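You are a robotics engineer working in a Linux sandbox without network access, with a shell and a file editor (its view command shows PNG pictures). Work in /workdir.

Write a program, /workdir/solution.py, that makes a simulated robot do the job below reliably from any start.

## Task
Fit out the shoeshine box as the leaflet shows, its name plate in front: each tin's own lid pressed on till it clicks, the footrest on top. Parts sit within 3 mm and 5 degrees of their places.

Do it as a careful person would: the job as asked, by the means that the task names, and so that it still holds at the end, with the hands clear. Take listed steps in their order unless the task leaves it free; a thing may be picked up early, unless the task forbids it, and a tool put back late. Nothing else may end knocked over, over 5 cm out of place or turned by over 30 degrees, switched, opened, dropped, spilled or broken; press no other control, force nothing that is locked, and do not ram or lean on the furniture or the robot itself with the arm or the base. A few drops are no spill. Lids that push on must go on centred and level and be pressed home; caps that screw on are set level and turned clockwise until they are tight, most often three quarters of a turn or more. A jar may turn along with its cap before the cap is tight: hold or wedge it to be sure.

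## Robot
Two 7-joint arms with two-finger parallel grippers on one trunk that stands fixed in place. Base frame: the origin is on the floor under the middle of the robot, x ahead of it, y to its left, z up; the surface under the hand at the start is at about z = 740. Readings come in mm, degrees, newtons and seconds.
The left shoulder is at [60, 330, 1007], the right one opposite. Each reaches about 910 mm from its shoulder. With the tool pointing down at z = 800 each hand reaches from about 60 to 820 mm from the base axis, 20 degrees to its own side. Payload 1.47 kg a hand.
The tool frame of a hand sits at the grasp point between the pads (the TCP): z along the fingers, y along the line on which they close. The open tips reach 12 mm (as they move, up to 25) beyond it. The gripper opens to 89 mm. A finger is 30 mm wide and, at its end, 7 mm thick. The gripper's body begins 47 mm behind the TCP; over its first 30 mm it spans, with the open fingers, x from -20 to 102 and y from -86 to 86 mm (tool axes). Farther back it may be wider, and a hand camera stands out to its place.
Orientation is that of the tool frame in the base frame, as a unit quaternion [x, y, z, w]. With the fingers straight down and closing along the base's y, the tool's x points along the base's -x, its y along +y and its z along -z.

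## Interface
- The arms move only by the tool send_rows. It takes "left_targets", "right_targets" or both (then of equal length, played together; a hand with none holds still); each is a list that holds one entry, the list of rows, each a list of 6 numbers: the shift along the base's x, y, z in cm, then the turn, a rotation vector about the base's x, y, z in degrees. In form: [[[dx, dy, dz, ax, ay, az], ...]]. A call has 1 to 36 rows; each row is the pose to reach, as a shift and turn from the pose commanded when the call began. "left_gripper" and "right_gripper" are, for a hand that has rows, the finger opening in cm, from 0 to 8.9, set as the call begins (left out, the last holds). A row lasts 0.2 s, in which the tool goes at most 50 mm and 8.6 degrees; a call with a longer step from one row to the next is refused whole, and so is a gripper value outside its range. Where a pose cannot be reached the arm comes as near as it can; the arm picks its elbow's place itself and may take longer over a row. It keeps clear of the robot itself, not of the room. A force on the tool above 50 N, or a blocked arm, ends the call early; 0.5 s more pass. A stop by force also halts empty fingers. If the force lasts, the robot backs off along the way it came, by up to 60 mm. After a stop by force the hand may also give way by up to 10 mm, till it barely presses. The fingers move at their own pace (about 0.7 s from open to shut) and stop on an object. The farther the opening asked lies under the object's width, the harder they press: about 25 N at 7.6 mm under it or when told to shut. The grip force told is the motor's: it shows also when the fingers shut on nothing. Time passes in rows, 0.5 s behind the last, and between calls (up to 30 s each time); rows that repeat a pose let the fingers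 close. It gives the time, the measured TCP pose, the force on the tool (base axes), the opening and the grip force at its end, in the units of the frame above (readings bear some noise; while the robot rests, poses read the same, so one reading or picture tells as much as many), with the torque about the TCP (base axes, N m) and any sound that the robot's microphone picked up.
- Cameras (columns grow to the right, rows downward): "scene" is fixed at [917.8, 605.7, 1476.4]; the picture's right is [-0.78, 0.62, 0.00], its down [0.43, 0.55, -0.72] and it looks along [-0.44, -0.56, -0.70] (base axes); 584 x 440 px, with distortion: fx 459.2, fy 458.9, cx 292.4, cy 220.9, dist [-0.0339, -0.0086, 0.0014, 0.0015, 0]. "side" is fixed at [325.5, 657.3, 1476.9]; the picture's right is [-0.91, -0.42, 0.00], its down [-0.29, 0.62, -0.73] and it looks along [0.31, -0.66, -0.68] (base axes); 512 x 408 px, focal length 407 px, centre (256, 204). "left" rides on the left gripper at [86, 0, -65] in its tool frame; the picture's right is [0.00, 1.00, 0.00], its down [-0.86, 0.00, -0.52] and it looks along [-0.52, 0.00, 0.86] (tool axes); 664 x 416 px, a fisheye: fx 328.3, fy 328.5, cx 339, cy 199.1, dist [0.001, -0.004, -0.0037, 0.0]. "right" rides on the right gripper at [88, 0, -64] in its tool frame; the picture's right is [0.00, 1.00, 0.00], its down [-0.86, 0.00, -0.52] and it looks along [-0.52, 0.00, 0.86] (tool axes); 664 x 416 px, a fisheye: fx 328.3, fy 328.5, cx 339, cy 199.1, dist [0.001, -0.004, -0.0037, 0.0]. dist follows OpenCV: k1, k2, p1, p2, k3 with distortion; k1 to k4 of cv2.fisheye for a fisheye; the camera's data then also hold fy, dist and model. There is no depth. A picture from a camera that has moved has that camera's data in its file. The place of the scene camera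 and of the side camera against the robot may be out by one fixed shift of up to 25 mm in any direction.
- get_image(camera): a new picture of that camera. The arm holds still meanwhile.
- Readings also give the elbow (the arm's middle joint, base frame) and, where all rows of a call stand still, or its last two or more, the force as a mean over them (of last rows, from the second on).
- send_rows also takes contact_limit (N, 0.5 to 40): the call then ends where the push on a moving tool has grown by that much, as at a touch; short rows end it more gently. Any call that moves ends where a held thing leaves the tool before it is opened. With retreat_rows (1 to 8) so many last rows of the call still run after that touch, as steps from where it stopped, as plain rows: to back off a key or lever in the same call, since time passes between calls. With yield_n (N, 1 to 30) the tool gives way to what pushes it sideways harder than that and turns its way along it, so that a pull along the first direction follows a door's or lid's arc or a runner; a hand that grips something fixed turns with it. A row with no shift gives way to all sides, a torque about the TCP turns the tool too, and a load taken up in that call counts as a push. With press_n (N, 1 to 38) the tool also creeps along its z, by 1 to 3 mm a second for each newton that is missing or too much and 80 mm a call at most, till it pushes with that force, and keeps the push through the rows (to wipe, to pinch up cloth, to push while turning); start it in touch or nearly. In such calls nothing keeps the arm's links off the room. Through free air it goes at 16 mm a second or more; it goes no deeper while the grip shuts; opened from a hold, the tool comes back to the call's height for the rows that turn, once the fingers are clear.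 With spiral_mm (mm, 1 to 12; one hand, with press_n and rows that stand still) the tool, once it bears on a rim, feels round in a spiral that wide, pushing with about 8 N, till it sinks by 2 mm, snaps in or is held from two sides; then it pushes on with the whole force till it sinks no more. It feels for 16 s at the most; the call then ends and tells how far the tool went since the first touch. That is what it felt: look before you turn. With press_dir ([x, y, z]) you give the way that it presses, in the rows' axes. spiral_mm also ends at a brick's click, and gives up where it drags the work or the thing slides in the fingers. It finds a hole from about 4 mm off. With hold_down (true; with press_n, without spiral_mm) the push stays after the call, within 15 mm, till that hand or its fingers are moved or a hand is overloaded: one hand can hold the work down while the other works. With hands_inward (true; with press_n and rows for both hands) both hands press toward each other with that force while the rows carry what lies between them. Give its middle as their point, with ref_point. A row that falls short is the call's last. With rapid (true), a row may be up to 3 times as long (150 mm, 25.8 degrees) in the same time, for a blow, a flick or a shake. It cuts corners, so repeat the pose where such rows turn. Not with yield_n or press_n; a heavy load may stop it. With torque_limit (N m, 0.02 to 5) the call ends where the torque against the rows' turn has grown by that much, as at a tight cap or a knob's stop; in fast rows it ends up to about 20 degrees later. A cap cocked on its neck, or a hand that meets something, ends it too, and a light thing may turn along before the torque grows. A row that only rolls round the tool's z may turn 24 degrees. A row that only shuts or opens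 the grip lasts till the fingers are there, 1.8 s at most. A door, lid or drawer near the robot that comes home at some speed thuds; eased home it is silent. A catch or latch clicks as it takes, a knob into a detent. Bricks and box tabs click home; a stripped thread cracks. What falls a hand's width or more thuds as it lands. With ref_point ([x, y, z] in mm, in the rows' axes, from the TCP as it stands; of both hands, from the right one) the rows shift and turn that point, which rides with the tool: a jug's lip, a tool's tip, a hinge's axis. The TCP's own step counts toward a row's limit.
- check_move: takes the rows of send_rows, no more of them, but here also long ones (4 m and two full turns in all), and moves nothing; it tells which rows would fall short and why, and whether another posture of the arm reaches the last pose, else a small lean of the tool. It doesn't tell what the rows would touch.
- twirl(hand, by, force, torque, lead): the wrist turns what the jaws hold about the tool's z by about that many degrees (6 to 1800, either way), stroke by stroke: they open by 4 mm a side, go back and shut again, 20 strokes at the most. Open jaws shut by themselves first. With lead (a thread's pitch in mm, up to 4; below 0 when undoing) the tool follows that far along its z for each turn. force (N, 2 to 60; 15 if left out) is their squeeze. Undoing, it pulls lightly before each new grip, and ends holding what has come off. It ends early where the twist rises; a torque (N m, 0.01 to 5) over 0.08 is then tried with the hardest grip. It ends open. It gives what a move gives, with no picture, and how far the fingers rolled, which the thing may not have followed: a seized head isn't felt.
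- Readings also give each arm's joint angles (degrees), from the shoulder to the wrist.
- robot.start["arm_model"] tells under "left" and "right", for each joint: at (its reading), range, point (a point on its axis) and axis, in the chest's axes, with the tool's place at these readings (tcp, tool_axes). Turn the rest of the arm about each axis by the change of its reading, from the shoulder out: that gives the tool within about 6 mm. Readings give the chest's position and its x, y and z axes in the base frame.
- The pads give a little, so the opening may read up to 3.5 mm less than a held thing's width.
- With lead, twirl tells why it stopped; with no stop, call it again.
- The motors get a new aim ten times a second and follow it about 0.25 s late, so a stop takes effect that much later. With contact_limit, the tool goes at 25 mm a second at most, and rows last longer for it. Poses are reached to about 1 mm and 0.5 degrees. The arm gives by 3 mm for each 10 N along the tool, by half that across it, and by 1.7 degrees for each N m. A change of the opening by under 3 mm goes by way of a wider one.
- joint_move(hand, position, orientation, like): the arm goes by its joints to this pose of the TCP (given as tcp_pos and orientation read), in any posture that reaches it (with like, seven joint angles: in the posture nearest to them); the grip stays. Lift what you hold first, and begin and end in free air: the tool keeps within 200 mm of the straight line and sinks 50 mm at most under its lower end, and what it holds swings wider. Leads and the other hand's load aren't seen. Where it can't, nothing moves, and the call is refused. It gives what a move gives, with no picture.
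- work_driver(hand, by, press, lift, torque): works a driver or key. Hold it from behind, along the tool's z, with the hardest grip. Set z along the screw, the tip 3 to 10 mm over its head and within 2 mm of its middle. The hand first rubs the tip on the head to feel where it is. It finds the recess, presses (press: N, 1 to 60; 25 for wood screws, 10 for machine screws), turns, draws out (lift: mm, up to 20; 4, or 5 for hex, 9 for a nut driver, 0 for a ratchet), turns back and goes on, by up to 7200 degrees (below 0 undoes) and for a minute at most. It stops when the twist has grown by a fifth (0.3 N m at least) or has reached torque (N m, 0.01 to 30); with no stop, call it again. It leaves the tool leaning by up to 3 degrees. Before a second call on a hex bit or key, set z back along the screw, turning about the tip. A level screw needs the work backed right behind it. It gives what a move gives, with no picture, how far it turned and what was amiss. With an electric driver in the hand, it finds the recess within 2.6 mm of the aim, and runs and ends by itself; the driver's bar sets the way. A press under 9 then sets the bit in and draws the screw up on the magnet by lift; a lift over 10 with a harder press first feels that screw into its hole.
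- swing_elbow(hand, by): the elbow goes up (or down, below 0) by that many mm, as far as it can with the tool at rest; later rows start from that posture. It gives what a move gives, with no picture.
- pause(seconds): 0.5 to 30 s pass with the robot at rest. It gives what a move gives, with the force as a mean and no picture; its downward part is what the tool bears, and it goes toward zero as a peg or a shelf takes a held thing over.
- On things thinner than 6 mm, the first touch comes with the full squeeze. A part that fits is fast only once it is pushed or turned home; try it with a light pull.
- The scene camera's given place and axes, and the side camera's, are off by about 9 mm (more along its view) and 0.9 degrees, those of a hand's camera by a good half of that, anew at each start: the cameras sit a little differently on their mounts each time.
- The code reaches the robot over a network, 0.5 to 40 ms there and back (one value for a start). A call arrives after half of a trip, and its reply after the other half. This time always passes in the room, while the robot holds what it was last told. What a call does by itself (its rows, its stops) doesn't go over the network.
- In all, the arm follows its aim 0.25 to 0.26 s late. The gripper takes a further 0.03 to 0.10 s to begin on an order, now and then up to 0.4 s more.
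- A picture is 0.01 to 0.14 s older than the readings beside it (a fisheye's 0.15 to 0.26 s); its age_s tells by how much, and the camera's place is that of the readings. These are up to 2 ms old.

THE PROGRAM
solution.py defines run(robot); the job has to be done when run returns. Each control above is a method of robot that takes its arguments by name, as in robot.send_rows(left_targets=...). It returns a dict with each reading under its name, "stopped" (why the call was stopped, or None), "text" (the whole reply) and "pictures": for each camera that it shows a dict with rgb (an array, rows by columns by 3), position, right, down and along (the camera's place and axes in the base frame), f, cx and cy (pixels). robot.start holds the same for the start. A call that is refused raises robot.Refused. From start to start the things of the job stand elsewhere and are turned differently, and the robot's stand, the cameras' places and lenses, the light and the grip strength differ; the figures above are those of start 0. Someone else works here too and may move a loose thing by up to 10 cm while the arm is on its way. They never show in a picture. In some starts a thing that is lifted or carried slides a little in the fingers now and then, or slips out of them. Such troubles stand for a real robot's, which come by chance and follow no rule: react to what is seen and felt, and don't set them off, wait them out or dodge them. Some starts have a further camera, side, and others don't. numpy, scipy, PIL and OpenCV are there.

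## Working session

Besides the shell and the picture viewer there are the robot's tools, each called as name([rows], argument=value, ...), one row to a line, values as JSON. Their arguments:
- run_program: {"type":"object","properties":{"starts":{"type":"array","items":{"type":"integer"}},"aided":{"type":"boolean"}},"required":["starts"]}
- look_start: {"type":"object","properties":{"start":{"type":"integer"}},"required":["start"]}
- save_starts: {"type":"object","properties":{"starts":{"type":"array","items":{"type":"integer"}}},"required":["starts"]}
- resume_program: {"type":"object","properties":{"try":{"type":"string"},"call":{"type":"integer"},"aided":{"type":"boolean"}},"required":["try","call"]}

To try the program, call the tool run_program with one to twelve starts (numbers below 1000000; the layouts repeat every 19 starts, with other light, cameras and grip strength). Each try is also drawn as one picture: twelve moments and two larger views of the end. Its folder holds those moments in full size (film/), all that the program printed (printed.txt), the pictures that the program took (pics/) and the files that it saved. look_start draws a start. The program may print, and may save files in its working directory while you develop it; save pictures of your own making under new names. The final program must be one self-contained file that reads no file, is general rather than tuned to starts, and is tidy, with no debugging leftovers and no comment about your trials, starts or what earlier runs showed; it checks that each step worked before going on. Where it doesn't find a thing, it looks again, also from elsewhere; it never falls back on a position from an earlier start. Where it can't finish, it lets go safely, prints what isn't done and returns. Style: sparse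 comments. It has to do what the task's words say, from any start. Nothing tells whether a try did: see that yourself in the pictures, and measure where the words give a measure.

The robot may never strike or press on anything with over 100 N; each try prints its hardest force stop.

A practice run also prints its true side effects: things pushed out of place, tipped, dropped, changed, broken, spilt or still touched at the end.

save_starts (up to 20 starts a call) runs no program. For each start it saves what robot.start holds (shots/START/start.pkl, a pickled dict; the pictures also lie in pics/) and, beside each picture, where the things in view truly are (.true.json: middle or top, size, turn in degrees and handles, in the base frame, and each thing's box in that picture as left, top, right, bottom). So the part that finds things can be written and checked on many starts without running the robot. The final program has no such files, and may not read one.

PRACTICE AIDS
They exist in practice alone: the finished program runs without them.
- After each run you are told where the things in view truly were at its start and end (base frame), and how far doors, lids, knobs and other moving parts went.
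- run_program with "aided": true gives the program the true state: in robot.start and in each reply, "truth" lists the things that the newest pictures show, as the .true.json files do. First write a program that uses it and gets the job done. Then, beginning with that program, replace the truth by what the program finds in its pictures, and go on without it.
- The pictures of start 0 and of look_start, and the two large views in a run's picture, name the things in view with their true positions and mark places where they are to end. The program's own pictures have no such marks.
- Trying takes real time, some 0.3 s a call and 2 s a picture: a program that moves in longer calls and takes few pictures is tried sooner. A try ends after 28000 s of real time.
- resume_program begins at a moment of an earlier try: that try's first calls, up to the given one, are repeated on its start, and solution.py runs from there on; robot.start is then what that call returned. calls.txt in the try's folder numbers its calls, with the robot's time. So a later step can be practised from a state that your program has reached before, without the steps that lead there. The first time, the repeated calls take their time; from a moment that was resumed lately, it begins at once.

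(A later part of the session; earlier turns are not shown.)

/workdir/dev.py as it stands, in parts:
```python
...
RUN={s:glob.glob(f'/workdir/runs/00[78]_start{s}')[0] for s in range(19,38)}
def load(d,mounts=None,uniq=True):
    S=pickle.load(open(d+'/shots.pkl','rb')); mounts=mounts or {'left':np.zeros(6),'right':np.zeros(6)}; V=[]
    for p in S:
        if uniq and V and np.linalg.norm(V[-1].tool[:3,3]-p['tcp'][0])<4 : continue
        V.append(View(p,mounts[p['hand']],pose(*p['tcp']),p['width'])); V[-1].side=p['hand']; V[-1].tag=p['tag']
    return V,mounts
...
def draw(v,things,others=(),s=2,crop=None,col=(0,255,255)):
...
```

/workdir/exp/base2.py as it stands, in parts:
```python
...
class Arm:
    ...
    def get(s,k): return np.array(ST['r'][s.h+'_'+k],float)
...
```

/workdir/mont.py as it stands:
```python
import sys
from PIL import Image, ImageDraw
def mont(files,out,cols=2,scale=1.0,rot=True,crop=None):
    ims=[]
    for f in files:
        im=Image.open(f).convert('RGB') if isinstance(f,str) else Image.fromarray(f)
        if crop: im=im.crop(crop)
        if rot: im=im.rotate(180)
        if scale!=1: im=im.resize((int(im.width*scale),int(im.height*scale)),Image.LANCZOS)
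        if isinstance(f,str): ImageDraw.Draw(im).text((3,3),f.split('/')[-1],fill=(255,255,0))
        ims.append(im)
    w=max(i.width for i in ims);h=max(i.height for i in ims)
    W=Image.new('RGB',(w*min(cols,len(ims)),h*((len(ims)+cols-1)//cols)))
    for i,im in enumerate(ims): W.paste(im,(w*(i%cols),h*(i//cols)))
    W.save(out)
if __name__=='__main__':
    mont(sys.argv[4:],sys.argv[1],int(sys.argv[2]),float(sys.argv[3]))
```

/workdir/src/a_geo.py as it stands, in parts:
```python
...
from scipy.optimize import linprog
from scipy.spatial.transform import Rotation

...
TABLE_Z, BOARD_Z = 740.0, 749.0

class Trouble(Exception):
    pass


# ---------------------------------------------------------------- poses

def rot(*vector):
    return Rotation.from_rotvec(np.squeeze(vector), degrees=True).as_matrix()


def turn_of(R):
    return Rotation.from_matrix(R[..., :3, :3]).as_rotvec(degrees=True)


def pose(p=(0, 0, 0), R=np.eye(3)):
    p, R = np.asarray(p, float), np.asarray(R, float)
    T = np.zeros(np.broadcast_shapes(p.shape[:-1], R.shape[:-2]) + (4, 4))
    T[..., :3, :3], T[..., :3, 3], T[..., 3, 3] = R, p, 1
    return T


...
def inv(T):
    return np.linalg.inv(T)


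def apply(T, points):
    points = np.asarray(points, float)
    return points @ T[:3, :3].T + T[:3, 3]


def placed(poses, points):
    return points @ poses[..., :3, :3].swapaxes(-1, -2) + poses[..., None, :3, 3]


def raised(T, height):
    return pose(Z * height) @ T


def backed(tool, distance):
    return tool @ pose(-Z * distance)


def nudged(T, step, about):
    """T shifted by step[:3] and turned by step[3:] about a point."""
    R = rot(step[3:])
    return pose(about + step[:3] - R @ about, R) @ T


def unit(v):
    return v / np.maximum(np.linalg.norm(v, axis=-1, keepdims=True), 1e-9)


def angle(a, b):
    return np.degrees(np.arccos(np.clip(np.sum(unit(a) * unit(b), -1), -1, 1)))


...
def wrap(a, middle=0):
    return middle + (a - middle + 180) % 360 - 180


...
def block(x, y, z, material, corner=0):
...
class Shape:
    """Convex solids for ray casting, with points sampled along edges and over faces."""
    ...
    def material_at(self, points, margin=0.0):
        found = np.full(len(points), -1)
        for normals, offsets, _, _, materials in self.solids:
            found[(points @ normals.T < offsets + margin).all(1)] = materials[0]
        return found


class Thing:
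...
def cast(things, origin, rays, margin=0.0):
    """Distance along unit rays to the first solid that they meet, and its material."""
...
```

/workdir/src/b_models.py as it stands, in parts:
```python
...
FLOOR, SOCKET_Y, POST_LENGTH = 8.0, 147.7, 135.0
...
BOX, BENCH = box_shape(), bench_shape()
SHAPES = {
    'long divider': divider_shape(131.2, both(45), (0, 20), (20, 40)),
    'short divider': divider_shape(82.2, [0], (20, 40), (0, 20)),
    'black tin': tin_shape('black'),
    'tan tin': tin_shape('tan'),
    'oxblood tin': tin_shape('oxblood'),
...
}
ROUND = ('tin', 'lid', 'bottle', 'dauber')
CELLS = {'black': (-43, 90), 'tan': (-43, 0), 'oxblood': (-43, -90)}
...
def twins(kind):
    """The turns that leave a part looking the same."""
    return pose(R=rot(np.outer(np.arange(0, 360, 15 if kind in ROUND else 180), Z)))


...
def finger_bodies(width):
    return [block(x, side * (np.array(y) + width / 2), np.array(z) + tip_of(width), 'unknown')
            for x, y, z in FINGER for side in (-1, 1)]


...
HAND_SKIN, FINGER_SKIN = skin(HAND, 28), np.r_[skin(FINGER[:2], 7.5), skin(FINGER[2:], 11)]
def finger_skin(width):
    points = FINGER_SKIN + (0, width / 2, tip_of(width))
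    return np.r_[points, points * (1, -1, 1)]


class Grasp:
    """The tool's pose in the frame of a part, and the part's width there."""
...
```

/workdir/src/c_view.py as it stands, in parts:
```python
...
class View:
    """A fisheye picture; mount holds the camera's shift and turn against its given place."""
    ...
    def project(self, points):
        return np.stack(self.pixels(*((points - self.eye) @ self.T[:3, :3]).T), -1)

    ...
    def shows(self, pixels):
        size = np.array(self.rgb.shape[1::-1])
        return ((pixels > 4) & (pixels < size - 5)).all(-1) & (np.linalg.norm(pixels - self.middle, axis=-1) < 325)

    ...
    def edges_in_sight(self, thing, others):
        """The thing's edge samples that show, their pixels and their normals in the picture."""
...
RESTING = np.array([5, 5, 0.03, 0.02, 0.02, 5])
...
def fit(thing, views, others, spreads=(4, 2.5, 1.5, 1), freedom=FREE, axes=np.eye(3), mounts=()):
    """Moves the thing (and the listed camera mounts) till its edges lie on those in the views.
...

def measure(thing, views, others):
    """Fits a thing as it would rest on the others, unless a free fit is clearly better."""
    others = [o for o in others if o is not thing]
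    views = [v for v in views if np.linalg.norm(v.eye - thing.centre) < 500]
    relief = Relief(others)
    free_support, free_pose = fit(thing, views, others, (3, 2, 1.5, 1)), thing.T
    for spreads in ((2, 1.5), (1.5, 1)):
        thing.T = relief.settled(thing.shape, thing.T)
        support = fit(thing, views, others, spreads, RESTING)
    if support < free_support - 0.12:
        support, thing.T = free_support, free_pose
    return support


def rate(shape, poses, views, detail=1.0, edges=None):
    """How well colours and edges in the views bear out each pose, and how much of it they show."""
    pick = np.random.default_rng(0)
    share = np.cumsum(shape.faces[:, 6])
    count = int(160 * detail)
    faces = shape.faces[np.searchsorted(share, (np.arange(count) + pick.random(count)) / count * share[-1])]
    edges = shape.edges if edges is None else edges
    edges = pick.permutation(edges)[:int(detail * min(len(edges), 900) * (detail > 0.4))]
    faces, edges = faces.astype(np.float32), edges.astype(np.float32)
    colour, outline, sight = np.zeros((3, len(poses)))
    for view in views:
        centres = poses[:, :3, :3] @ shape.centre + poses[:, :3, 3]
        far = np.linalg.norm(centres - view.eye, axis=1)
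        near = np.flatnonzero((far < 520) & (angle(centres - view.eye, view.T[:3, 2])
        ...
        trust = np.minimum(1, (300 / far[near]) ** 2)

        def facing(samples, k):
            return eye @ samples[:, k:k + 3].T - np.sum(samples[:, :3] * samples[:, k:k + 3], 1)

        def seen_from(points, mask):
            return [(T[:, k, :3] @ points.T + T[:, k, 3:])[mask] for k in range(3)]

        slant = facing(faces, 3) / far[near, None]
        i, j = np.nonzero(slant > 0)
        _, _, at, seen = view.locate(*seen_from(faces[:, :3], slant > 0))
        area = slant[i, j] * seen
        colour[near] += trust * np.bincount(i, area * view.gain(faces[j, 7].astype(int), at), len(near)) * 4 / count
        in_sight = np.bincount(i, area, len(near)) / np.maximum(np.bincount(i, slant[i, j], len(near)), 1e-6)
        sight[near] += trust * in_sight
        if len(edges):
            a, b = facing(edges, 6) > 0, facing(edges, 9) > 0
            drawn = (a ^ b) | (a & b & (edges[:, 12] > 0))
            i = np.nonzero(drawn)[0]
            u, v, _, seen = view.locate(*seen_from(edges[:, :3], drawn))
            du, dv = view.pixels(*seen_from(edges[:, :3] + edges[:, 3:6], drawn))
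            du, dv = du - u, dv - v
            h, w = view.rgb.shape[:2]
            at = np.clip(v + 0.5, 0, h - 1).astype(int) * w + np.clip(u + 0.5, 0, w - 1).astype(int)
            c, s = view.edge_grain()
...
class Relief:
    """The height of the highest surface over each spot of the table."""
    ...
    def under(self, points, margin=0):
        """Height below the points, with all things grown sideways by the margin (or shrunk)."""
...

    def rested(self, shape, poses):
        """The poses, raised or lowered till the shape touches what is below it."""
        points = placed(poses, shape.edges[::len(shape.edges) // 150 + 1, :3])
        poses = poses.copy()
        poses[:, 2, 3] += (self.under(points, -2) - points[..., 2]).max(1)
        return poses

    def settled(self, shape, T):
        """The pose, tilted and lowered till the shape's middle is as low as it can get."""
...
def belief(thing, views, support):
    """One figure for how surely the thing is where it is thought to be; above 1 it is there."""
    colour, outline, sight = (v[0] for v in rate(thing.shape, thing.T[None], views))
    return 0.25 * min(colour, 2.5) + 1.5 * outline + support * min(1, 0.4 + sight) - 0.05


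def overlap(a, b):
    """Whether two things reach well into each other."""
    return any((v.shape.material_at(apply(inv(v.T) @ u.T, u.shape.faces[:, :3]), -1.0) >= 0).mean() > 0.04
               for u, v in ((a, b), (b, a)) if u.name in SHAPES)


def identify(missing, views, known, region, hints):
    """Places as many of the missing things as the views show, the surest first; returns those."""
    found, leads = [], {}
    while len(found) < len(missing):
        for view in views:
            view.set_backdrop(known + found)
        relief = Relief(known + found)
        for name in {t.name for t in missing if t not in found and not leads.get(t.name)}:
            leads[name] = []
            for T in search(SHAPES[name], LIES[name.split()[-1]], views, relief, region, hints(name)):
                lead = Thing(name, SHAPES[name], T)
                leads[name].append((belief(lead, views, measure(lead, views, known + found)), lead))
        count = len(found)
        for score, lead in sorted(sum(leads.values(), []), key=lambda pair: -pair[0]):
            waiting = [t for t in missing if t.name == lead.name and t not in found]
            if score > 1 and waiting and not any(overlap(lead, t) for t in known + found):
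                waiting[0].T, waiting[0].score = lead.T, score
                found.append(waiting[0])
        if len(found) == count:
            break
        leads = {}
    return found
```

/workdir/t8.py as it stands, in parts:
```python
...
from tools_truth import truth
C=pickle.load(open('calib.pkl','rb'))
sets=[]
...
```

```bash
cd /workdir && cat > src/d_arm.py <<'E'

# ---------------------------------------------------------------- an arm

DOWN = np.diag([-1.0, 1, -1])


def facing(azimuth, pitch=0.0):
    """Fingers down with the camera towards an azimuth, leaning that way by the pitch."""
    return rot(0, 0, azimuth + 180) @ rot(0, pitch, 0) @ DOWN


class Arm:
    def __init__(self, robot, side, latest):
        self.robot, self.side, self.latest = robot, side, latest
        self.sign = 1 if side == 'left' else -1
        self.shoulder = np.add(latest['chest position'], latest['arm_model'][side]['point'][0])
        self.rest = pose((380, 450 * self.sign, 1020), facing(0))
        self.mount = np.zeros(6)
        self.held = self.grasp = None
        self.shunned = []

    @property
    def tool(self):
        return pose(self.latest[f'{self.side}_tcp_pos'],
                    Rotation.from_quat(self.latest[f'{self.side}_orientation']).as_matrix())

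    @property
    def width(self):
        return float(self.latest[f'{self.side}_gripper_width'])

    def wrist(self, tools):
        """Estimates of the reach to spare, the wrist's bend and its roll."""
        z = tools[..., :3, 2]
        flange = tools[..., :3, 3] - 246.8 * z - self.shoulder
        along = np.sum(flange * z, -1)
        span = np.hypot(np.linalg.norm(flange - z * along[..., None], axis=-1) - 76, along)
        droop = np.arccos(np.clip((span ** 2 + 351 ** 2 - 298 ** 2) / (702 * span), -1, 1)) + 0.22
        pitch = np.maximum(np.arcsin(unit(flange)[..., 2]) - droop, -0.9)[..., None]
        forearm = unit(flange * (1, 1, 0)) * np.cos(pitch) + Z * np.sin(pitch)
        x, y = (np.sum(forearm * tools[..., :3, k], -1) for k in (0, 1))
        return 648.9 - span, angle(forearm, z), np.degrees(np.arctan2(-y, x))

    def strain(self, tools):
        """A cost for how awkward the poses are; inf where the arm can't take them."""
        slack, bend, roll = self.wrist(tools)
        slack = np.minimum(slack, self.wrist(raised(tools, 20))[0])
        tilt = angle(tools[..., :3, 2], -Z)
        flange = tools[..., :3, 3] - 246.8 * tools[..., :3, 2]
        across = -self.sign * flange[..., 1]
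        cost = ((tilt / 50) ** 2 + (roll / 140) ** 4 + (np.maximum(30 - slack, 0) / 20) ** 2
                + (np.maximum(40 - bend, 0) / 15) ** 2 + np.maximum(across + 100, 0) / 250)
        able = ((slack > 5) & (slack < 420) & (abs(roll) < 150) & (bend > 14) & (tilt < 100)
                & (across < 220) & (flange[..., 0] > 200))
        for T in self.shunned:
            able &= (np.linalg.norm((tools - T)[..., :3, 3], axis=-1) > 12) | (abs(tools - T)[..., :3, :3].max((-1, -2)) > 0.2)
        return np.where(able, cost, np.inf)

    def drawn_in(self, tools, spare=10):
        """The poses, shifted towards the shoulder as far as is needed to reach them."""
        for _ in range(3):
            lack = np.maximum(spare - self.wrist(tools)[0], 0)[..., None]
            tools = pose(lack * unit((self.shoulder - backed(tools, 246.8)[..., :3, 3]) * (1, 1, 0))) @ tools
        return tools

    def line(self, a, b, step=45, turn=8):
        """Poses after a up to b, rolling the way that keeps the wrist off its stop."""
        swing = unit(np.cross(a[:3, 2], b[:3, 2])) * angle(a[:3, 2], b[:3, 2])
        first, swung, last = self.wrist(np.array([a, pose(b[:3, 3], rot(swing) @ a[:3, :3]), b]))[2]
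        twist = last - first - wrap(swung - first)
        n = int(max(np.linalg.norm((b - a)[:3, 3]) / step, np.hypot(np.linalg.norm(swing), twist) / turn)) + 1
        t = np.arange(1, n + 1)[:, None] / n
        return list(pose(a[:3, 3] + t * (b - a)[:3, 3], rot(t * swing) @ a[:3, :3] @ rot(t * twist * Z)))

    def skin(self, grasp=None):
        """Points over the hand and what it holds, in the tool's frame."""
        points = [HAND_SKIN, finger_skin(self.width)[::2]]
        if self.held:
            shape = self.held.shape
            points.append(apply(inv((grasp or self.grasp).T), np.r_[shape.corners, shape.edges[::4, :3]]))
        return np.concatenate(points)

    def route(self, start, end, relief):
        """Poses that go up from the start, over all that is in the way, and down to the end."""
        across = np.array([start] + self.line(start, end, 35))
        for _ in range(2):
            height = across[:, 2, 3] + relief.lift(across, self.skin(), 16, 18)
            height = np.minimum(np.maximum.accumulate(height), np.maximum.accumulate(height[::-1])[::-1])
            k = np.arange(len(height))
            across[:, 2, 3] = (height - 15 * abs(k - k[:, None])).max(1)
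            across = self.drawn_in(across, 4)
        return [across[0], *across, across[-1], across[-1], *self.line(across[-1], end, 20)]

    def rows(self, poses):
        start, rows, last = self.tool, [], np.zeros(3)
        for T in poses:
            turn = turn_of(T @ inv(start))
            last = min((turn + 360 * k * unit(turn) for k in (0, -1, 1)), key=lambda v: np.linalg.norm(v - last))
            rows.append([*map(float, (T - start)[:3, 3] / 10), *map(float, last)])
        return {f'{self.side}_targets': [rows]}

    def can_follow(self, way):
        poses = [self.tool]
        for T in way:
            poses += self.line(poses[-1], T, 300, 45)
        return 'short' not in self.robot.check_move(**self.rows(poses[1:37]))['text']

    def note(self, reply):
        self.latest.update(reply)
        if self.held:
            self.held.T = self.tool @ inv(self.grasp.T)
        return reply

    def send(self, poses, **options):
        """One call along the poses; tells whether it got to their end."""
        reply = self.note(self.robot.send_rows(**self.rows(poses), **options))
        if self.held and ('left the tool' in (reply['stopped'] or '') or self.width < 0.5 * self.grasp.width):
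            part, self.held = self.held, None
            raise Dropped(f'the {part.name} slipped out of the fingers')
        return not reply['stopped'] and 'out of reach' not in reply['text']

    def go(self, way, step=45, **options):
        poses = [self.tool]
        for T in way:
            poses += self.line(poses[-1], T, step)
        for k in range(1, len(poses), 20):
            if not self.send(poses[k:k + 20], **options):
                return False
        return True

    def travel(self, end, relief):
        if not self.go(self.route(self.tool, end, relief) + [end]):
            self.shunned.append(end)
            raise Trouble(f'the {self.side} arm was held up on its way')

    def feel(self, end, force=4, step=5):
        """Moves gently till the tool touches something; returns how far it stayed short of the end."""
        self.go([end], step, contact_limit=force)
        return np.linalg.norm((self.tool - end)[:3, 3])

    def settle(self, end, points, tolerance=0.5):
        """Corrects the pose till the points of the tool's frame lie sideways where they should."""
        for _ in range(6):
            if np.linalg.norm(placed(self.tool - end, points)[:, :2], axis=1).max() < tolerance:
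                break
            self.go([end], contact_limit=6)

    def grip(self, width):
        self.send([self.tool], **{f'{self.side}_gripper': float(np.clip(width, 0, 89)) / 10})

    def home(self):
        self.note(self.robot.joint_move(
            hand=self.side, position=self.rest[:3, 3].tolist(), like=[-20, -25, 0, 130, 0, 75, -20],
            orientation=Rotation.from_matrix(self.rest[:3, :3]).as_quat().tolist()))

    def photo(self):
        picture = self.robot.get_image(camera=self.side)['pictures'][self.side]
        return View(picture, self.mount, self.tool, self.width)
E
cat > src/e_plan.py <<'E'

# ---------------------------------------------------------------- choosing grasps

def crowding(tools, widths, relief):
    """A cost for how near the hands come to things (inf where they touch), and how far each finger may open."""
    cost, gaps = np.full(len(tools), np.inf), np.zeros(len(tools))
    free = relief.lift(tools, HAND_SKIN, 16, 4) == 0
    for width in np.unique(widths[free]):
        k = np.flatnonzero(free & (widths == width))
        k = k[relief.lift(tools[k], finger_skin(width), 0, 0.7) == 0]
        for gap, margin, price in ((7, 4, 0), (4, 3, 0.5), (3, 1, 1.2), (2, 0, 2.5)):
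            fits = relief.lift(tools[k], finger_skin(width + 2 * gap), margin, 0.7) == 0
            cost[k[fits]], gaps[k[fits]], k = price, gap, k[~fits]
    return cost, gaps


class Stances:
    """For each arm and grasp, the easiest way to have the hand at a part that lies at T."""

    def __init__(self, arms, part, T, grasps, relief, leans=(0,)):
        # A divider in its rails follows a hand that leans a little, which lengthens the reach.
        slants = np.array([nudged(np.eye(4), np.r_[0, 0, 0, lean * Y], Z * 30) for lean in leans])
        turns = (slants[:, None] @ twins(part.kind)).reshape(-1, 4, 4)
        tools = T @ turns[:, None] @ np.array([g.T for g in grasps])
        cost = np.array([arm.strain(tools) for arm in arms])
        cost += np.repeat(np.abs(leans) / 6, len(turns) // len(leans))[:, None]
        able, gaps = np.isfinite(cost).any(0), np.zeros(tools.shape[:2])
        widths = np.broadcast_to([g.width for g in grasps], able.shape)
        crowd, gaps[able] = crowding(tools[able], widths[able], relief)
        cost[:, able] += crowd
        best = cost.argmin(1)
        self.T, self.cost, self.turn, self.gap = T, cost.min(1), turns[best], gaps[best, np.arange(len(grasps))]


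def free_places(part, relief, count=30):
    """Poses on level, empty ground where the part could be set aside."""
    chance = np.random.default_rng(2)
    spots = np.c_[chance.uniform(340, 700, 1500), chance.normal(0, 170, 1500), np.zeros(1500)]
    poses = pose(spots, rot(np.outer(chance.integers(12, size=1500) * 30, Z)) @ LIES[part.kind][0])
    poses = poses @ pose(-part.shape.centre)
    points = placed(poses, np.r_[part.shape.corners, part.shape.edges[::5, :3]])
    high, low = relief.under(points, 24).max(1), relief.under(points, -10).min(1)
    poses[:, 2, 3] += high - points[..., 2].min(1)
    return poses[(high - low < 0.5) & (high < BOARD_Z + 0.5) & (abs(spots[:, 1]) < 380)][:count]


class Meeting:
    """Where one arm can pass a part, held by one grasp, to the other arm's grasp."""
    POINT = np.array([480, 0, 950])

    def __init__(self, giver, taker, part, held, taken):
        self.cost = np.inf
        hand = Shape([block(*spans, 'unknown') for spans in HAND] + finger_bodies(held.width)
                     + finger_bodies(held.width + 14), 0)
        skin = np.r_[HAND_SKIN, finger_skin(taken.width), finger_skin(taken.width + 14)]
        azimuth, tilt, roll = np.mgrid[-45:46:15, 30:91:15, 0:360:15].reshape(3, -1)
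        R = rot(np.outer(azimuth - 90 * giver.sign, Z)) @ rot(np.outer(-tilt, Y)) @ DOWN @ rot(np.outer(roll, Z))
        poses = pose(self.POINT, R @ held.T[:3, :3].T) @ pose(-part.shape.centre)
        strain = giver.strain(poses @ held.T)
        for turn in twins(part.kind)[::6 if part.kind in ROUND else 1]:
            tools = poses @ turn @ taken.T
            cost = np.where(tools[:, 1, 2] * giver.sign > 0.35, strain + taker.strain(tools), np.inf)
            if cost.min() < self.cost and hand.material_at(apply(inv(held.T) @ turn @ taken.T, skin), 6).max() < 0:
                self.cost, self.T, self.turn = cost.min(), poses[cost.argmin()], turn


class Plan:
    """The next move of the cheapest way to bring a part to its goal (to any free place, if that is None).

    Without a holder it is a pick; with one it is the goal, a free place, or a meeting with the other arm.
    """
    SET_ASIDE, HAND_OVER = 5, 6

    def __init__(self, arms, part, goal, relief, holder=None):
        grasps = GRASPS[part.name] + ([Grasp(holder.grasp.T, holder.grasp.width, np.inf)] if holder else [])
        self.arms, self.part, self.grasps = arms, part, grasps
        self.own = np.array([g.cost for g in grasps])
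        self.to_go, self.moves = np.full((2, len(grasps)), np.inf), {}
        if holder:
            first = np.full_like(self.to_go, np.inf)
            first[arms.index(holder), -1] = 0
        else:
            upright = part.kind == 'divider' and part.T[2, 2] > 0.95
            self.start = Stances(arms, part, part.T, grasps, relief, (0, -5, 5, -9, 9) if upright else (0,))
            first = self.start.cost + self.own
        if goal is not None:
            self.offer(Stances(arms, part, goal, grasps, relief), 0)
        if np.isfinite(first).any() and (first + self.to_go).min() > (first.min() + self.SET_ASIDE + 1):
            self.add_detours(relief, goal is None, first)
        a, k = np.unravel_index((first + self.to_go).argmin(), first.shape)
        self.cost, self.index = (first + self.to_go)[a, k], (a, k)
        self.arm, self.grasp, self.move = arms[a], grasps[k], self.moves.get((a, k))

    def offer(self, stances, rest):
        for index in zip(*np.nonzero(stances.cost + rest < self.to_go)):
            self.to_go[index], self.moves[index] = stances.cost[index] + rest, stances

    def add_detours(self, relief, anywhere, first):
        arms, part, grasps = self.arms, self.part, self.grasps
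        places = [Stances(arms, part, T, grasps, relief) for T in free_places(part, relief)]
        meetings = {}
        for attempt in range(4):
            for place in places:
                self.offer(place, 0 if anywhere else (place.cost + self.own + self.to_go).min() + self.SET_ASIDE)
            if attempt == 1 and (first + self.to_go).min() > 16:
                square = [k for k, g in enumerate(grasps) if abs(g.T[:3, 2]).max() > 0.999 or g.cost == np.inf]
                meetings = {(a, k, j): Meeting(arms[a], arms[1 - a], part, grasps[k], grasps[j])
                            for a, k, j in itertools.product((0, 1), square, square) if grasps[j].cost < np.inf}
            for (a, k, j), meeting in meetings.items():
                cost = 0.3 * meeting.cost + self.own[j] + self.to_go[1 - a, j] + self.HAND_OVER
                if cost < self.to_go[a, k]:
                    self.to_go[a, k], self.moves[a, k], meeting.grasp = cost, meeting, grasps[j]

    def pose_at(self, stances):
        """The tool's pose and the fingers' gap for the chosen arm and grasp."""
        return stances.T @ stances.turn[self.index] @ self.grasp.T, stances.gap[self.index]
E
python3 - <<'E'
s=open('/workdir/src/a_geo.py').read()
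s=s.replace('''class Trouble(Exception):
    pass
''','''class Trouble(Exception):
    pass


class Dropped(Trouble):
    pass
''')
open('/workdir/src/a_geo.py','w').write(s)
s=open('/workdir/src/c_view.py').read()
s=s.replace('''    def rested(self''','''    def lift(self, poses, points, margin, headroom):
        """How far each pose must rise for its points to clear everything."""
        points = placed(poses.astype(np.float32), points.astype(np.float32))
        return np.maximum((self.under(points, margin) + headroom - points[..., 2]).max(-1), 0)

    def rested(self''')
s=s.replace("def facing(samples, k)","def towards(samples, k)").replace("facing(faces, 3)","towards(faces, 3)").replace("facing(edges, 6) > 0, facing(edges, 9)","towards(edges, 6) > 0, towards(edges, 9)")
open('/workdir/src/c_view.py','w').write(s)
E
cat o1.txt o2.txt
```

```text
21 box [-1.  7.  0.] [0.18 0.59 0.03] 0.66 5
21     black lid [1.1 0.4 1.5] tilt 3.4 0 1.7
21   oxblood lid [0.3 0.2 0.6] tilt 171.6 13 1.88
21          post [ 11.4 -14.2   0. ] tilt 90.0 90 1.62
21 1.5 1.4 1.3 1.9 1.9 1.8 1.7 1.7 1.9 1.2 1.2 1.5 1.7 1.6 1.8 68
22 box [-1.   -1.33  1.25] [-0.5  -0.27  0.07] 0.66 4
22          post [ -7.8 -17.4  -1.3] tilt 92.5 87 1.73
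22 1.5 1.5 1.3 1.8 1.9 1.9 1.7 1.7 1.7 1.0 1.3 1.4 1.9 1.7 1.8 76
23 box [4.   0.33 1.25] [-0.01  0.72  0.02] 0.69 7
23 short divider [  20.  -285.5   -0. ] tilt 0.0 0 1.37
23   MISSING dauber
23          post [14.9 -9.6  1.6] tilt 85.8 94 1.7
23 1.5 1.5 1.4 1.9 1.9 1.9 1.8 1.8 1.8 1.1 - 1.4 1.8 1.7 1.8 93
24 box [-6.    3.67  1.25] [-0.13  0.6   0.09] 0.71 7
24 short divider [ 19.9 287.4   0. ] tilt 0.0 0 1.43
24 short divider [0.6 2.1 3.3] tilt 4.8 0 1.47
24 1.5 1.4 1.5 1.9 1.9 1.9 1.8 1.8 1.7 1.2 1.4 1.7 1.9 1.9 1.8 93
25 box [-12.67   2.     0.  ] [-0.22  0.49  0.08] 0.7 7
25 short divider [0.8 0.4 4.3] tilt 4.1 0 1.5
25 short divider [ 20.  287.1   0. ] tilt 0.0 0 1.42
25          post [-2.7 18.5  0.1] tilt 90.0 90 1.68
25 1.5 1.5 1.4 1.8 1.8 1.8 1.7 1.8 1.7 1.4 1.3 1.5 1.8 1.7 1.9 78
26 box [ 0.67 -6.33  0.  ] [0.07 0.72 0.04] 0.63 7
26 short divider [0.3 1.7 7.4] tilt 5.1 0 1.44
26 short divider [ 20.1 287.5  -0. ] tilt 0.0 0 1.38
26   oxblood lid [2.2 1.8 6.5] tilt 15.2 0 1.62
26 1.5 1.4 1.4 1.8 1.9 1.8 1.6 1.7 1.6 1.5 1.1 1.5 1.8 1.7 1.7 78
27 box [-1. -3.  0.] [0.03 0.46 0.09] 0.65 6
27 short divider [ 20.3 287.    0. ] tilt 0.0 0 1.41
27 short divider [  20.3 -285.9   -0. ] tilt 0.0 0 1.4
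27          post [-17.7   7.8  -1. ] tilt 94.0 86 1.53
27 1.5 1.4 1.4 1.5 1.9 1.9 1.8 1.7 1.7 1.4 1.1 1.5 1.7 1.5 1.8 61
28 box [134.    13.67 -17.5 ] [134.11   2.85 -17.8 ] 0.15 4
28  long divider [-34.1  15.4  31.1] tilt 84.1 0 1.19
28 short divider [-16.4 283.9  51. ] tilt 67.0 0 1.25
28   MISSING short divider
28   MISSING black tin
28   MISSING tan tin
28   MISSING oxblood tin
28   MISSING black lid
28   MISSING tan lid
28   oxblood lid [-14.1  -4.9  10.5] tilt 34.7 12 1.2
28   MISSING brush
28   MISSING dauber
28   MISSING bottle
28          post [-12.1  -6.9  24.2] tilt 106.0 90 1.03
28   MISSING post
28   MISSING footrest
28 1.2 1.3 - - - - - - 1.2 - - - 1.0 - - 182
29 box [-1.    3.67  0.  ] [0.47 0.6  0.1 ] 0.61 7
29 short divider [  20.7 -285.8   -0. ] tilt 0.0 0 1.32
29 short divider [1.  0.5 5.3] tilt 3.9 0 1.47
29 1.5 1.3 1.5 1.7 1.8 1.8 1.6 1.7 1.6 1.4 1.1 1.5 1.7 1.6 1.7 89
30 box [129.     3.67 -32.5 ] [119.87  -7.77 -32.99] 0.18 7
30   MISSING long divider
30 short divider [ 11.9 290.1  -9. ] tilt 90.0 0 1.01
30   MISSING short divider
30     black tin [  -1.9 -767.2    4.2] tilt 0.0 12 1.02
30   MISSING tan tin
30   MISSING oxblood tin
30   MISSING black lid
30   MISSING tan lid
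30   oxblood lid [1.6 6.8 9.3] tilt 22.5 0 1.01
30   MISSING brush
30   MISSING dauber
30   MISSING bottle
30          post [  9.5 -11.6  -6. ] tilt 90.0 94 1.1
30   MISSING post
30   MISSING footrest
30 - 1.0 - 1.0 - - - - 1.0 - - - 1.1 - - 224
32 box [ 0.67 -8.    0.  ] [ 0.43 -0.21  0.04] 0.68 3
32 short divider [  20.2 -294.    -0. ] tilt 0.0 0 1.37
32 short divider [ 1.1 -0.4 -0.3] tilt 2.5 0 1.5
32          post [ 5.5 17.4  0.2] tilt 90.0 90 1.72
32 1.5 1.4 1.5 1.7 1.9 1.8 1.7 1.8 1.7 1.3 1.4 1.5 1.8 1.7 1.8 59
34 box [ 22.33 -18.   -12.5 ] [ 22.22  -1.45 -12.34] 0.2 4
34   MISSING long divider
34   MISSING short divider
34   MISSING short divider
34     black tin [-3.6  7.5 -8.8] tilt 0.0 0 1.32
34       tan tin [-5.2  5.6 -8.8] tilt 0.0 0 1.3
34   MISSING oxblood tin
34   MISSING black lid
34       tan lid [-6.2  8.6  0. ] tilt 0.0 0 1.1
34   oxblood lid [-9.1 11.   0. ] tilt 0.0 0 1.2
34   MISSING brush
34   MISSING dauber
34   MISSING bottle
34   MISSING post
34   MISSING post
34   MISSING footrest
34 - - - 1.3 1.3 - - 1.1 1.2 - - - - - - 87
```

```bash
cd /workdir && cat > t10.py <<'E'
from dev import *
C=pickle.load(open('calib.pkl','rb')); ims=[]
for s,name,at in ((26,'short divider',(115,335)),(25,'short divider',(115,-335)),(26,'long divider',(135,0))):
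    M,T=C[s]; V,M=load(RUN[s],M); W=[v for v in V if v.tag=='survey']
    known=[Thing('bench',BENCH,T),Thing('box',BOX,T)]
    th=Thing(name,SHAPES[name],T@pose((*at,0))); T0=th.T
    W=sorted(W,key=lambda v:-len(v.edges_in_sight(th,known)[0])/np.linalg.norm(v.eye-th.centre))[:4]
    print(fit(th,W,known,(2,1.5,1),RESTING),th.centre-apply(T0,th.shape.centre))
    for v in W[:2]: ims.append(draw(v,[th],known,4.5 if 'short' in name else 3,(th.centre,330))[130:-130])
    print(fit(th,W,known,(3,2,1.5,1)),th.centre-apply(T0,th.shape.centre))
mont(ims,'v/a.png',2,1,False)
E
OMP_NUM_THREADS=1 python3 t10.py
```

```text
0.6984428268911884 [ 0.78 -0.38  0.  ]
0.7521545520977951 [ 0.89 -0.15  2.19]
0.7830873051919355 [-0.46 -0.14  0.  ]
0.8129594940641232 [-0.37 -0.14  0.91]
0.7546534972062401 [ 0.1   0.27 -0.  ]
0.7628712110986747 [ 0.33  0.33 -0.34]
```

View /workdir/v/a.png

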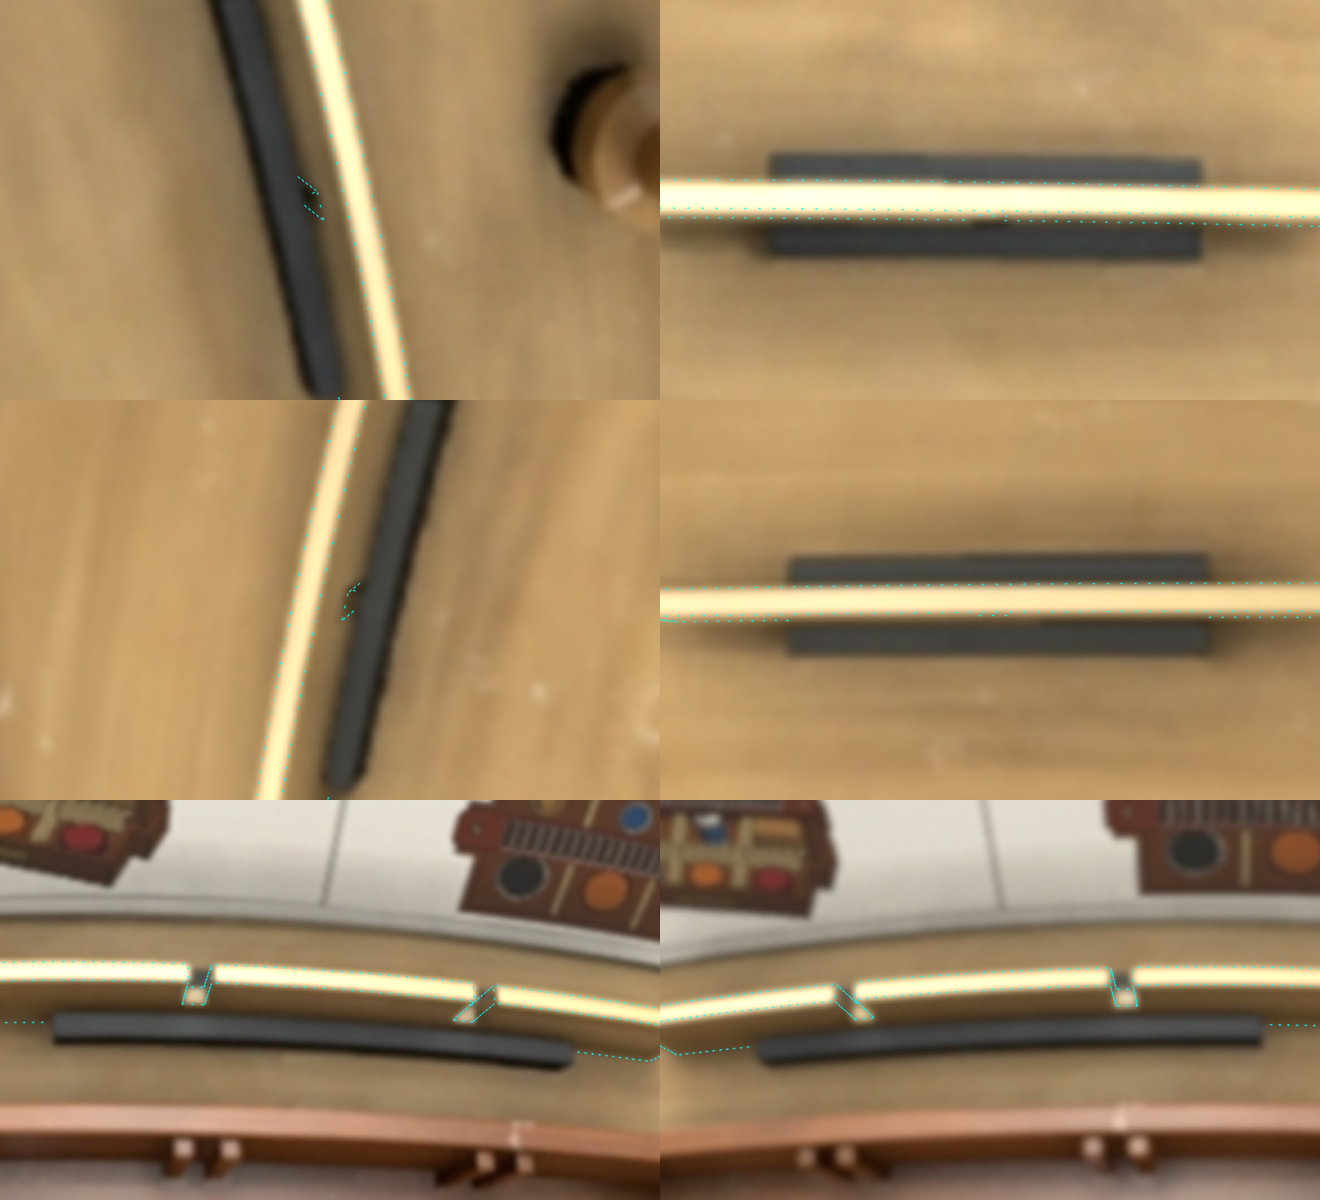

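```bash
cd /workdir && python3 - <<'E'
s=open('/workdir/src/c_view.py').read()
a=s.index("def measure("); b=s.index("def rate(")
s=s[:a]+'''def measure(thing, views, others):
    """Fits a thing as it would rest on the others, unless a free fit is far better."""
    others = [o for o in others if o is not thing]
    views = [v for v in views if np.linalg.norm(v.eye - thing.centre) < 500]
    relief, start = Relief(others), thing.T
    results = [(0.7 * fit(thing, views, others, (3, 2, 1.5, 1)), thing.T)]
    for thing.T in (start, thing.T):
        for spreads in ((3, 2), (1.5, 1)):
            thing.T = relief.settled(thing.shape, thing.T)
            support = fit(thing, views, others, spreads, RESTING)
        results.append((support, thing.T))
    support, thing.T = max(results, key=lambda result: result[0])
    return support


def tell_ends(thing, views):
    """Turns a nearly symmetric part end for end if the views bear that out better."""
    if thing.kind in MIDDLES:
        flip = nudged(np.eye(4), np.array([0, 0, 0, 180, 0, 0]), Z * MIDDLES[thing.kind])
        edges = thing.shape.edges
        odd = KDTree(edges[:, :3]).query(apply(flip, edges[:, :3]))[0] > 2.2
        poses = np.array([thing.T, thing.T @ flip])
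        colour, outline, _ = rate(thing.shape, poses, views, edges=edges[odd])
        thing.T = poses[np.argmax(outline + 0.1 * colour)]


'''+s[b:]
s=s.replace('''    return any((v.shape.material_at(apply(inv(v.T) @ u.T, u.shape.faces[:, :3]), -1.0) >= 0).mean() > 0.04
               for u, v in ((a, b), (b, a)) if u.name in SHAPES)''','''    for u, v in ((a, b), (b, a)):
        if u.name in SHAPES:
            inside = u.shape.faces[:, :3] - 3 * u.shape.faces[:, 3:6]
            if (v.shape.material_at(apply(inv(v.T) @ u.T, inside), -0.5) >= 0).mean() > 0.06:
                return True
    return False''')
s=s.replace("+ support * min(1, 0.4 + sight) - 0.05","+ support * min(1, 0.4 + sight) + thing.shape.radius / 700 - 0.1")
s=s.replace('''                waiting[0].T, waiting[0].score = lead.T, score
''','''                tell_ends(lead, views)
                waiting[0].T, waiting[0].score = lead.T, score
''')
open('/workdir/src/c_view.py','w').write(s)
s=open('/workdir/src/a_geo.py').read()
s=s.replace("from scipy.spatial.transform","from scipy.spatial import KDTree\nfrom scipy.spatial.transform")
open('/workdir/src/a_geo.py','w').write(s)
s=open('/workdir/src/b_models.py').read()
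s=s.replace("ROUND = (","MIDDLES = {'divider': 20, 'lid': 5, 'post': POST_LENGTH / 2}\nROUND = (")
open('/workdir/src/b_models.py','w').write(s)
E
cat > t11.py <<'E'
from dev import *
st=pickle.load(open('shots/0/start.pkl','rb')); pic=st['pictures']['left']
arms=[Arm(None,s,st) for s in('left','right')]
T0=arms[0].tool; v0=View(pic,np.zeros(6),T0,89); rel=inv(T0)@v0.given
print(rel[:3,3])
def vantage(arm,point,distance,azimuth,pitch):
    R=facing(azimuth,pitch); return arm.drawn_in(pose(point-R@(rel[:3,3]+distance*unit(np.array([-.36,0,.93]))),R),15)
SURVEY=eval(sys.argv[1])
ims=[]
for B in ((616,-167),(666,33)):
    g=np.mgrid[300:-400:-5,590:-590:-5]; P=np.c_[g[0].ravel()+B[0],g[1].ravel()+B[1],np.full(g[0].size,755)]; n=np.zeros(len(P))
    box=Thing('box',BOX,pose((*B,749))); bench=Thing('bench',BENCH,box.T); R=Relief([box,bench])
    for arm in arms:
        for dx,dy,d,az,pitch in SURVEY:
            T=vantage(arm,np.array([B[0]+dx,B[1]+dy*arm.sign,750]),d,az*arm.sign,pitch)
            v0.given=T@rel; v0.hand.T=T; v0.place(); far=np.linalg.norm(P-v0.eye,axis=1)
            ok=v0.shows(v0.project(P))&(cast([v0.hand,box],v0.eye,unit(P-v0.eye),3)[0]>far-12)
            n+=ok*(far<500)*np.minimum(1,(300/far)**2)
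            print(arm.side[0],T[:3,3].round(),np.round(arm.wrist(T)),arm.strain(T).round(1),R.lift(T,HAND_SKIN,16,18),len(v0.edges_in_sight(box,[])[0]),end=' | ')
        print()
    im=cv2.applyColorMap(np.clip(n.reshape(g[0].shape)*50,0,255).astype(np.uint8),cv2.COLORMAP_JET)[...,::-1].copy()
    cv2.rectangle(im,(int((590-535)/5),int((300-229)/5)),(int((590+523)/5),int((300+331)/5)),(255,255,255)); ims.append(im)
mont(ims,'v/a.png',2,2.5,False)
E
OMP_NUM_THREADS=1 python3 t11.py "[(-60,60,330,0,0),(20,70,300,0,-20),(20,50,290,60,0),(-20,170,330,-70,0),(-230,110,300,0,0),(-220,400,300,0,0),(-50,330,300,70,0),(-20,470,300,0,0),(120,390,300,0,-15)]"
```

```text
[ 86.1   0.4 -65.4]
l [574. -94. 992.] [ 15.  85. -40.] 2.1 0.0 553 | l [565.  -3. 944.] [ 15.  97. -29.] 1.7 0.0 339 | l [607. -73. 955.] [ 15.  82. -96.] 2.1 0.0 745 | l [608. -28. 992.] [26. 82. 37.] 0.9 0.0 297 | l [408. -57. 964.] [160.  62. -48.] 0.6 0.0 74 | l [418. 233. 964.] [290.  57. -15.] 0.0 0.0 36 | l [573. 184. 964.] [148.  63. -86.] 0.1 0.0 477 | l [618. 303. 964.] [125.  65.  -3.] 0.0 0.0 281 | l [665. 243. 951.] [15. 96. -7.] 1.3 0.0 383 | 
r [ 589. -227.  992.] [131.  67.  11.] 0.0 0.0 635 | r [ 645. -247.  944.] [ 15. 100.   7.] 1.3 0.0 637 | r [ 646. -233.  955.] [96. 67. 69.] 0.1 0.0 727 | r [ 607. -306.  992.] [123.  68. -67.] 0.1 0.0 297 | r [ 408. -277.  964.] [305.  57.   9.] 0.0 0.0 70 | r [ 418. -567.  964.] [241.  57. -33.] 0.0 0.0 34 | r [ 574. -518.  964.] [135.  64.  50.] 0.0 0.0 495 | r [ 618. -637.  964.] [ 52.  74. -29.] 0.0 0.0 283 | r [ 646. -510.  951.] [ 15.  96. -15.] 1.3 0.0 448 | 
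l [639.  93. 992.] [ 52.  77. -22.] 0.0 0.0 636 | l [626. 147. 944.] [ 15.  99. -16.] 1.3 0.0 387 | l [695.  99. 955.] [ 18.  81. -80.] 0.9 0.0 726 | l [658. 172. 992.] [59. 75. 55.] 0.0 0.0 297 | l [458. 143. 964.] [232.  58. -25.] 0.0 0.0 74 | l [468. 433. 964.] [248.  57.  14.] 0.0 0.0 36 | l [623. 384. 964.] [118.  65. -65.] 0.0 0.0 477 | l [668. 503. 964.] [56. 73. 16.] 0.0 0.0 281 | l [666. 402. 951.] [15. 96.  6.] 1.3 0.0 342 | 
r [639. -27. 992.] [26. 82. 28.] 0.6 0.0 635 | r [610. -99. 944.] [15. 99. 20.] 1.3 0.0 299 | r [675. -42. 955.] [15. 82. 85.] 1.5 0.0 744 | r [ 657. -106.  992.] [ 41.  79. -49.] 0.0 0.0 297 | r [458. -77. 964.] [203.  59.  32.] 0.1 0.0 70 | r [ 468. -367.  964.] [257.  57.  -5.] 0.0 0.0 34 | r [ 624. -318.  964.] [120.  65.  71.] 0.1 0.0 495 | r [ 668. -437.  964.] [ 70.  71. -10.] 0.0 0.0 283 | r [ 670. -351.  951.] [15. 96. -2.] 1.3 0.0 335 | 
```

View /workdir/v/a.png

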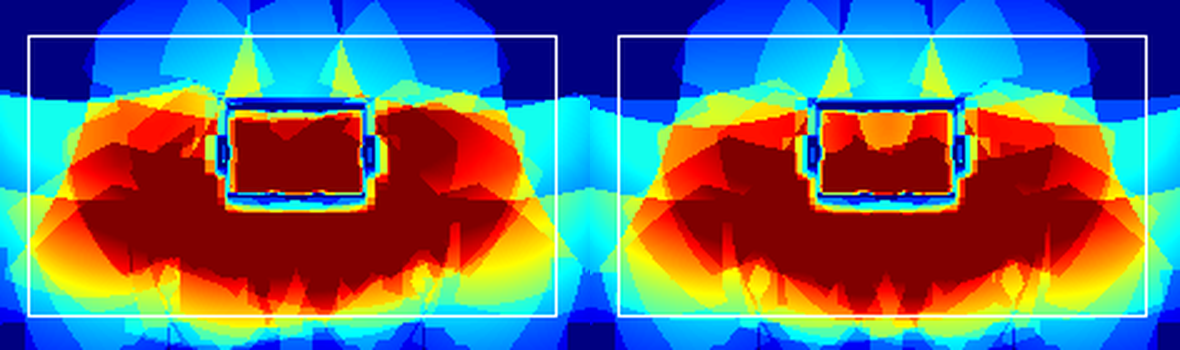

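```bash
cd /workdir && OMP_NUM_THREADS=1 python3 t11.py "[(-10,60,340,0,10),(90,90,300,0,25),(20,50,290,60,0),(20,130,310,-70,0),(-210,110,300,0,0),(-200,410,300,0,0),(10,310,300,70,0),(30,480,300,0,0),(170,390,300,0,25)]" | sed -e 's/  */ /g' -e 's/\. / /g' | cut -c1-420
```

```text
[ 86.1 0.4 -65.4]
l [ 598 -107 1004.] [ 20 77 -42.] 1.6 0.0 756 | l [636 -77 954.] [ 79 49 -52.] 1.0 0.0 666 | l [607 -73 955.] [ 15 82 -96.] 2.1 0.0 745 | l [619 -44 974.] [15 84 36.] 1.8 0.0 352 | l [428 -57 964.] [148 63 -46.] 0.6 0.0 216 | l [438 243 964.] [276 57 -13.] 0.0 0.0 30 | l [633 164 964.] [ 89 68 -86.] 0.1 0.0 588 | l [668 313 964.] [79 70 -2.] 0.0 0.0 340 | l [716 223 954.] [137 35 -16.] 0.3 0.0 319 | 
r [ 598 -227 1004.] [161 56 13.] 0.0 0.0 756 | r [ 636 -257 954.] [218 29 15.] 0.8 0.0 667 | r [ 646 -233 955.] [96 67 69.] 0.1 0.0 727 | r [ 644 -273 974.] [ 95 69 -64.] 0.0 0.0 423 | r [ 428 -277 964.] [289 57 8.] 0.0 0.0 215 | r [ 438 -577 964.] [221 58 -33.] 0.0 0.0 30 | r [ 634 -498 964.] [88 69 54.] 0.0 0.0 593 | r [ 660 -642 964.] [ 15 83 -27.] 1.2 0.0 336 | r [ 716 -557 954.] [104 41 -31.] 0.3 0.0 317 | 
l [ 648 93 1004.] [ 81 64 -25.] 0.1 0.0 756 | l [686 123 954.] [138 37 -32.] 0.3 0.0 666 | l [695 99 955.] [ 18 81 -80.] 0.9 0.0 726 | l [695 139 974.] [24 81 53.] 0.5 0.0 424 | l [478 143 964.] [216 58 -24.] 0.0 0.0 216 | l [488 443 964.] [229 58 15.] 0.0 0.0 30 | l [683 364 964.] [ 64 72 -67.] 0.1 0.0 588 | l [711 511 964.] [15 83 16.] 1.2 0.0 332 | l [766 423 954.] [92 40 12.] 0.3 0.0 319 | 
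r [ 648 -27 1004.] [54 68 31.] 0.3 0.0 756 | r [686 -57 954.] [112 41 39.] 0.4 0.0 667 | r [675 -42 955.] [15 82 85.] 1.5 0.0 744 | r [683 -77 974.] [ 15 84 -48.] 1.3 0.0 392 | r [478 -77 964.] [188 60 31.] 0.1 0.0 215 | r [ 488 -377 964.] [239 57 -6.] 0.0 0.0 30 | r [ 684 -298 964.] [63 72 73.] 0.1 0.0 593 | r [ 718 -447 964.] [ 22 81 -10.] 0.5 0.0 343 | r [ 766 -357 954.] [98 39 -4.] 0.3 0.0 317 | 
```

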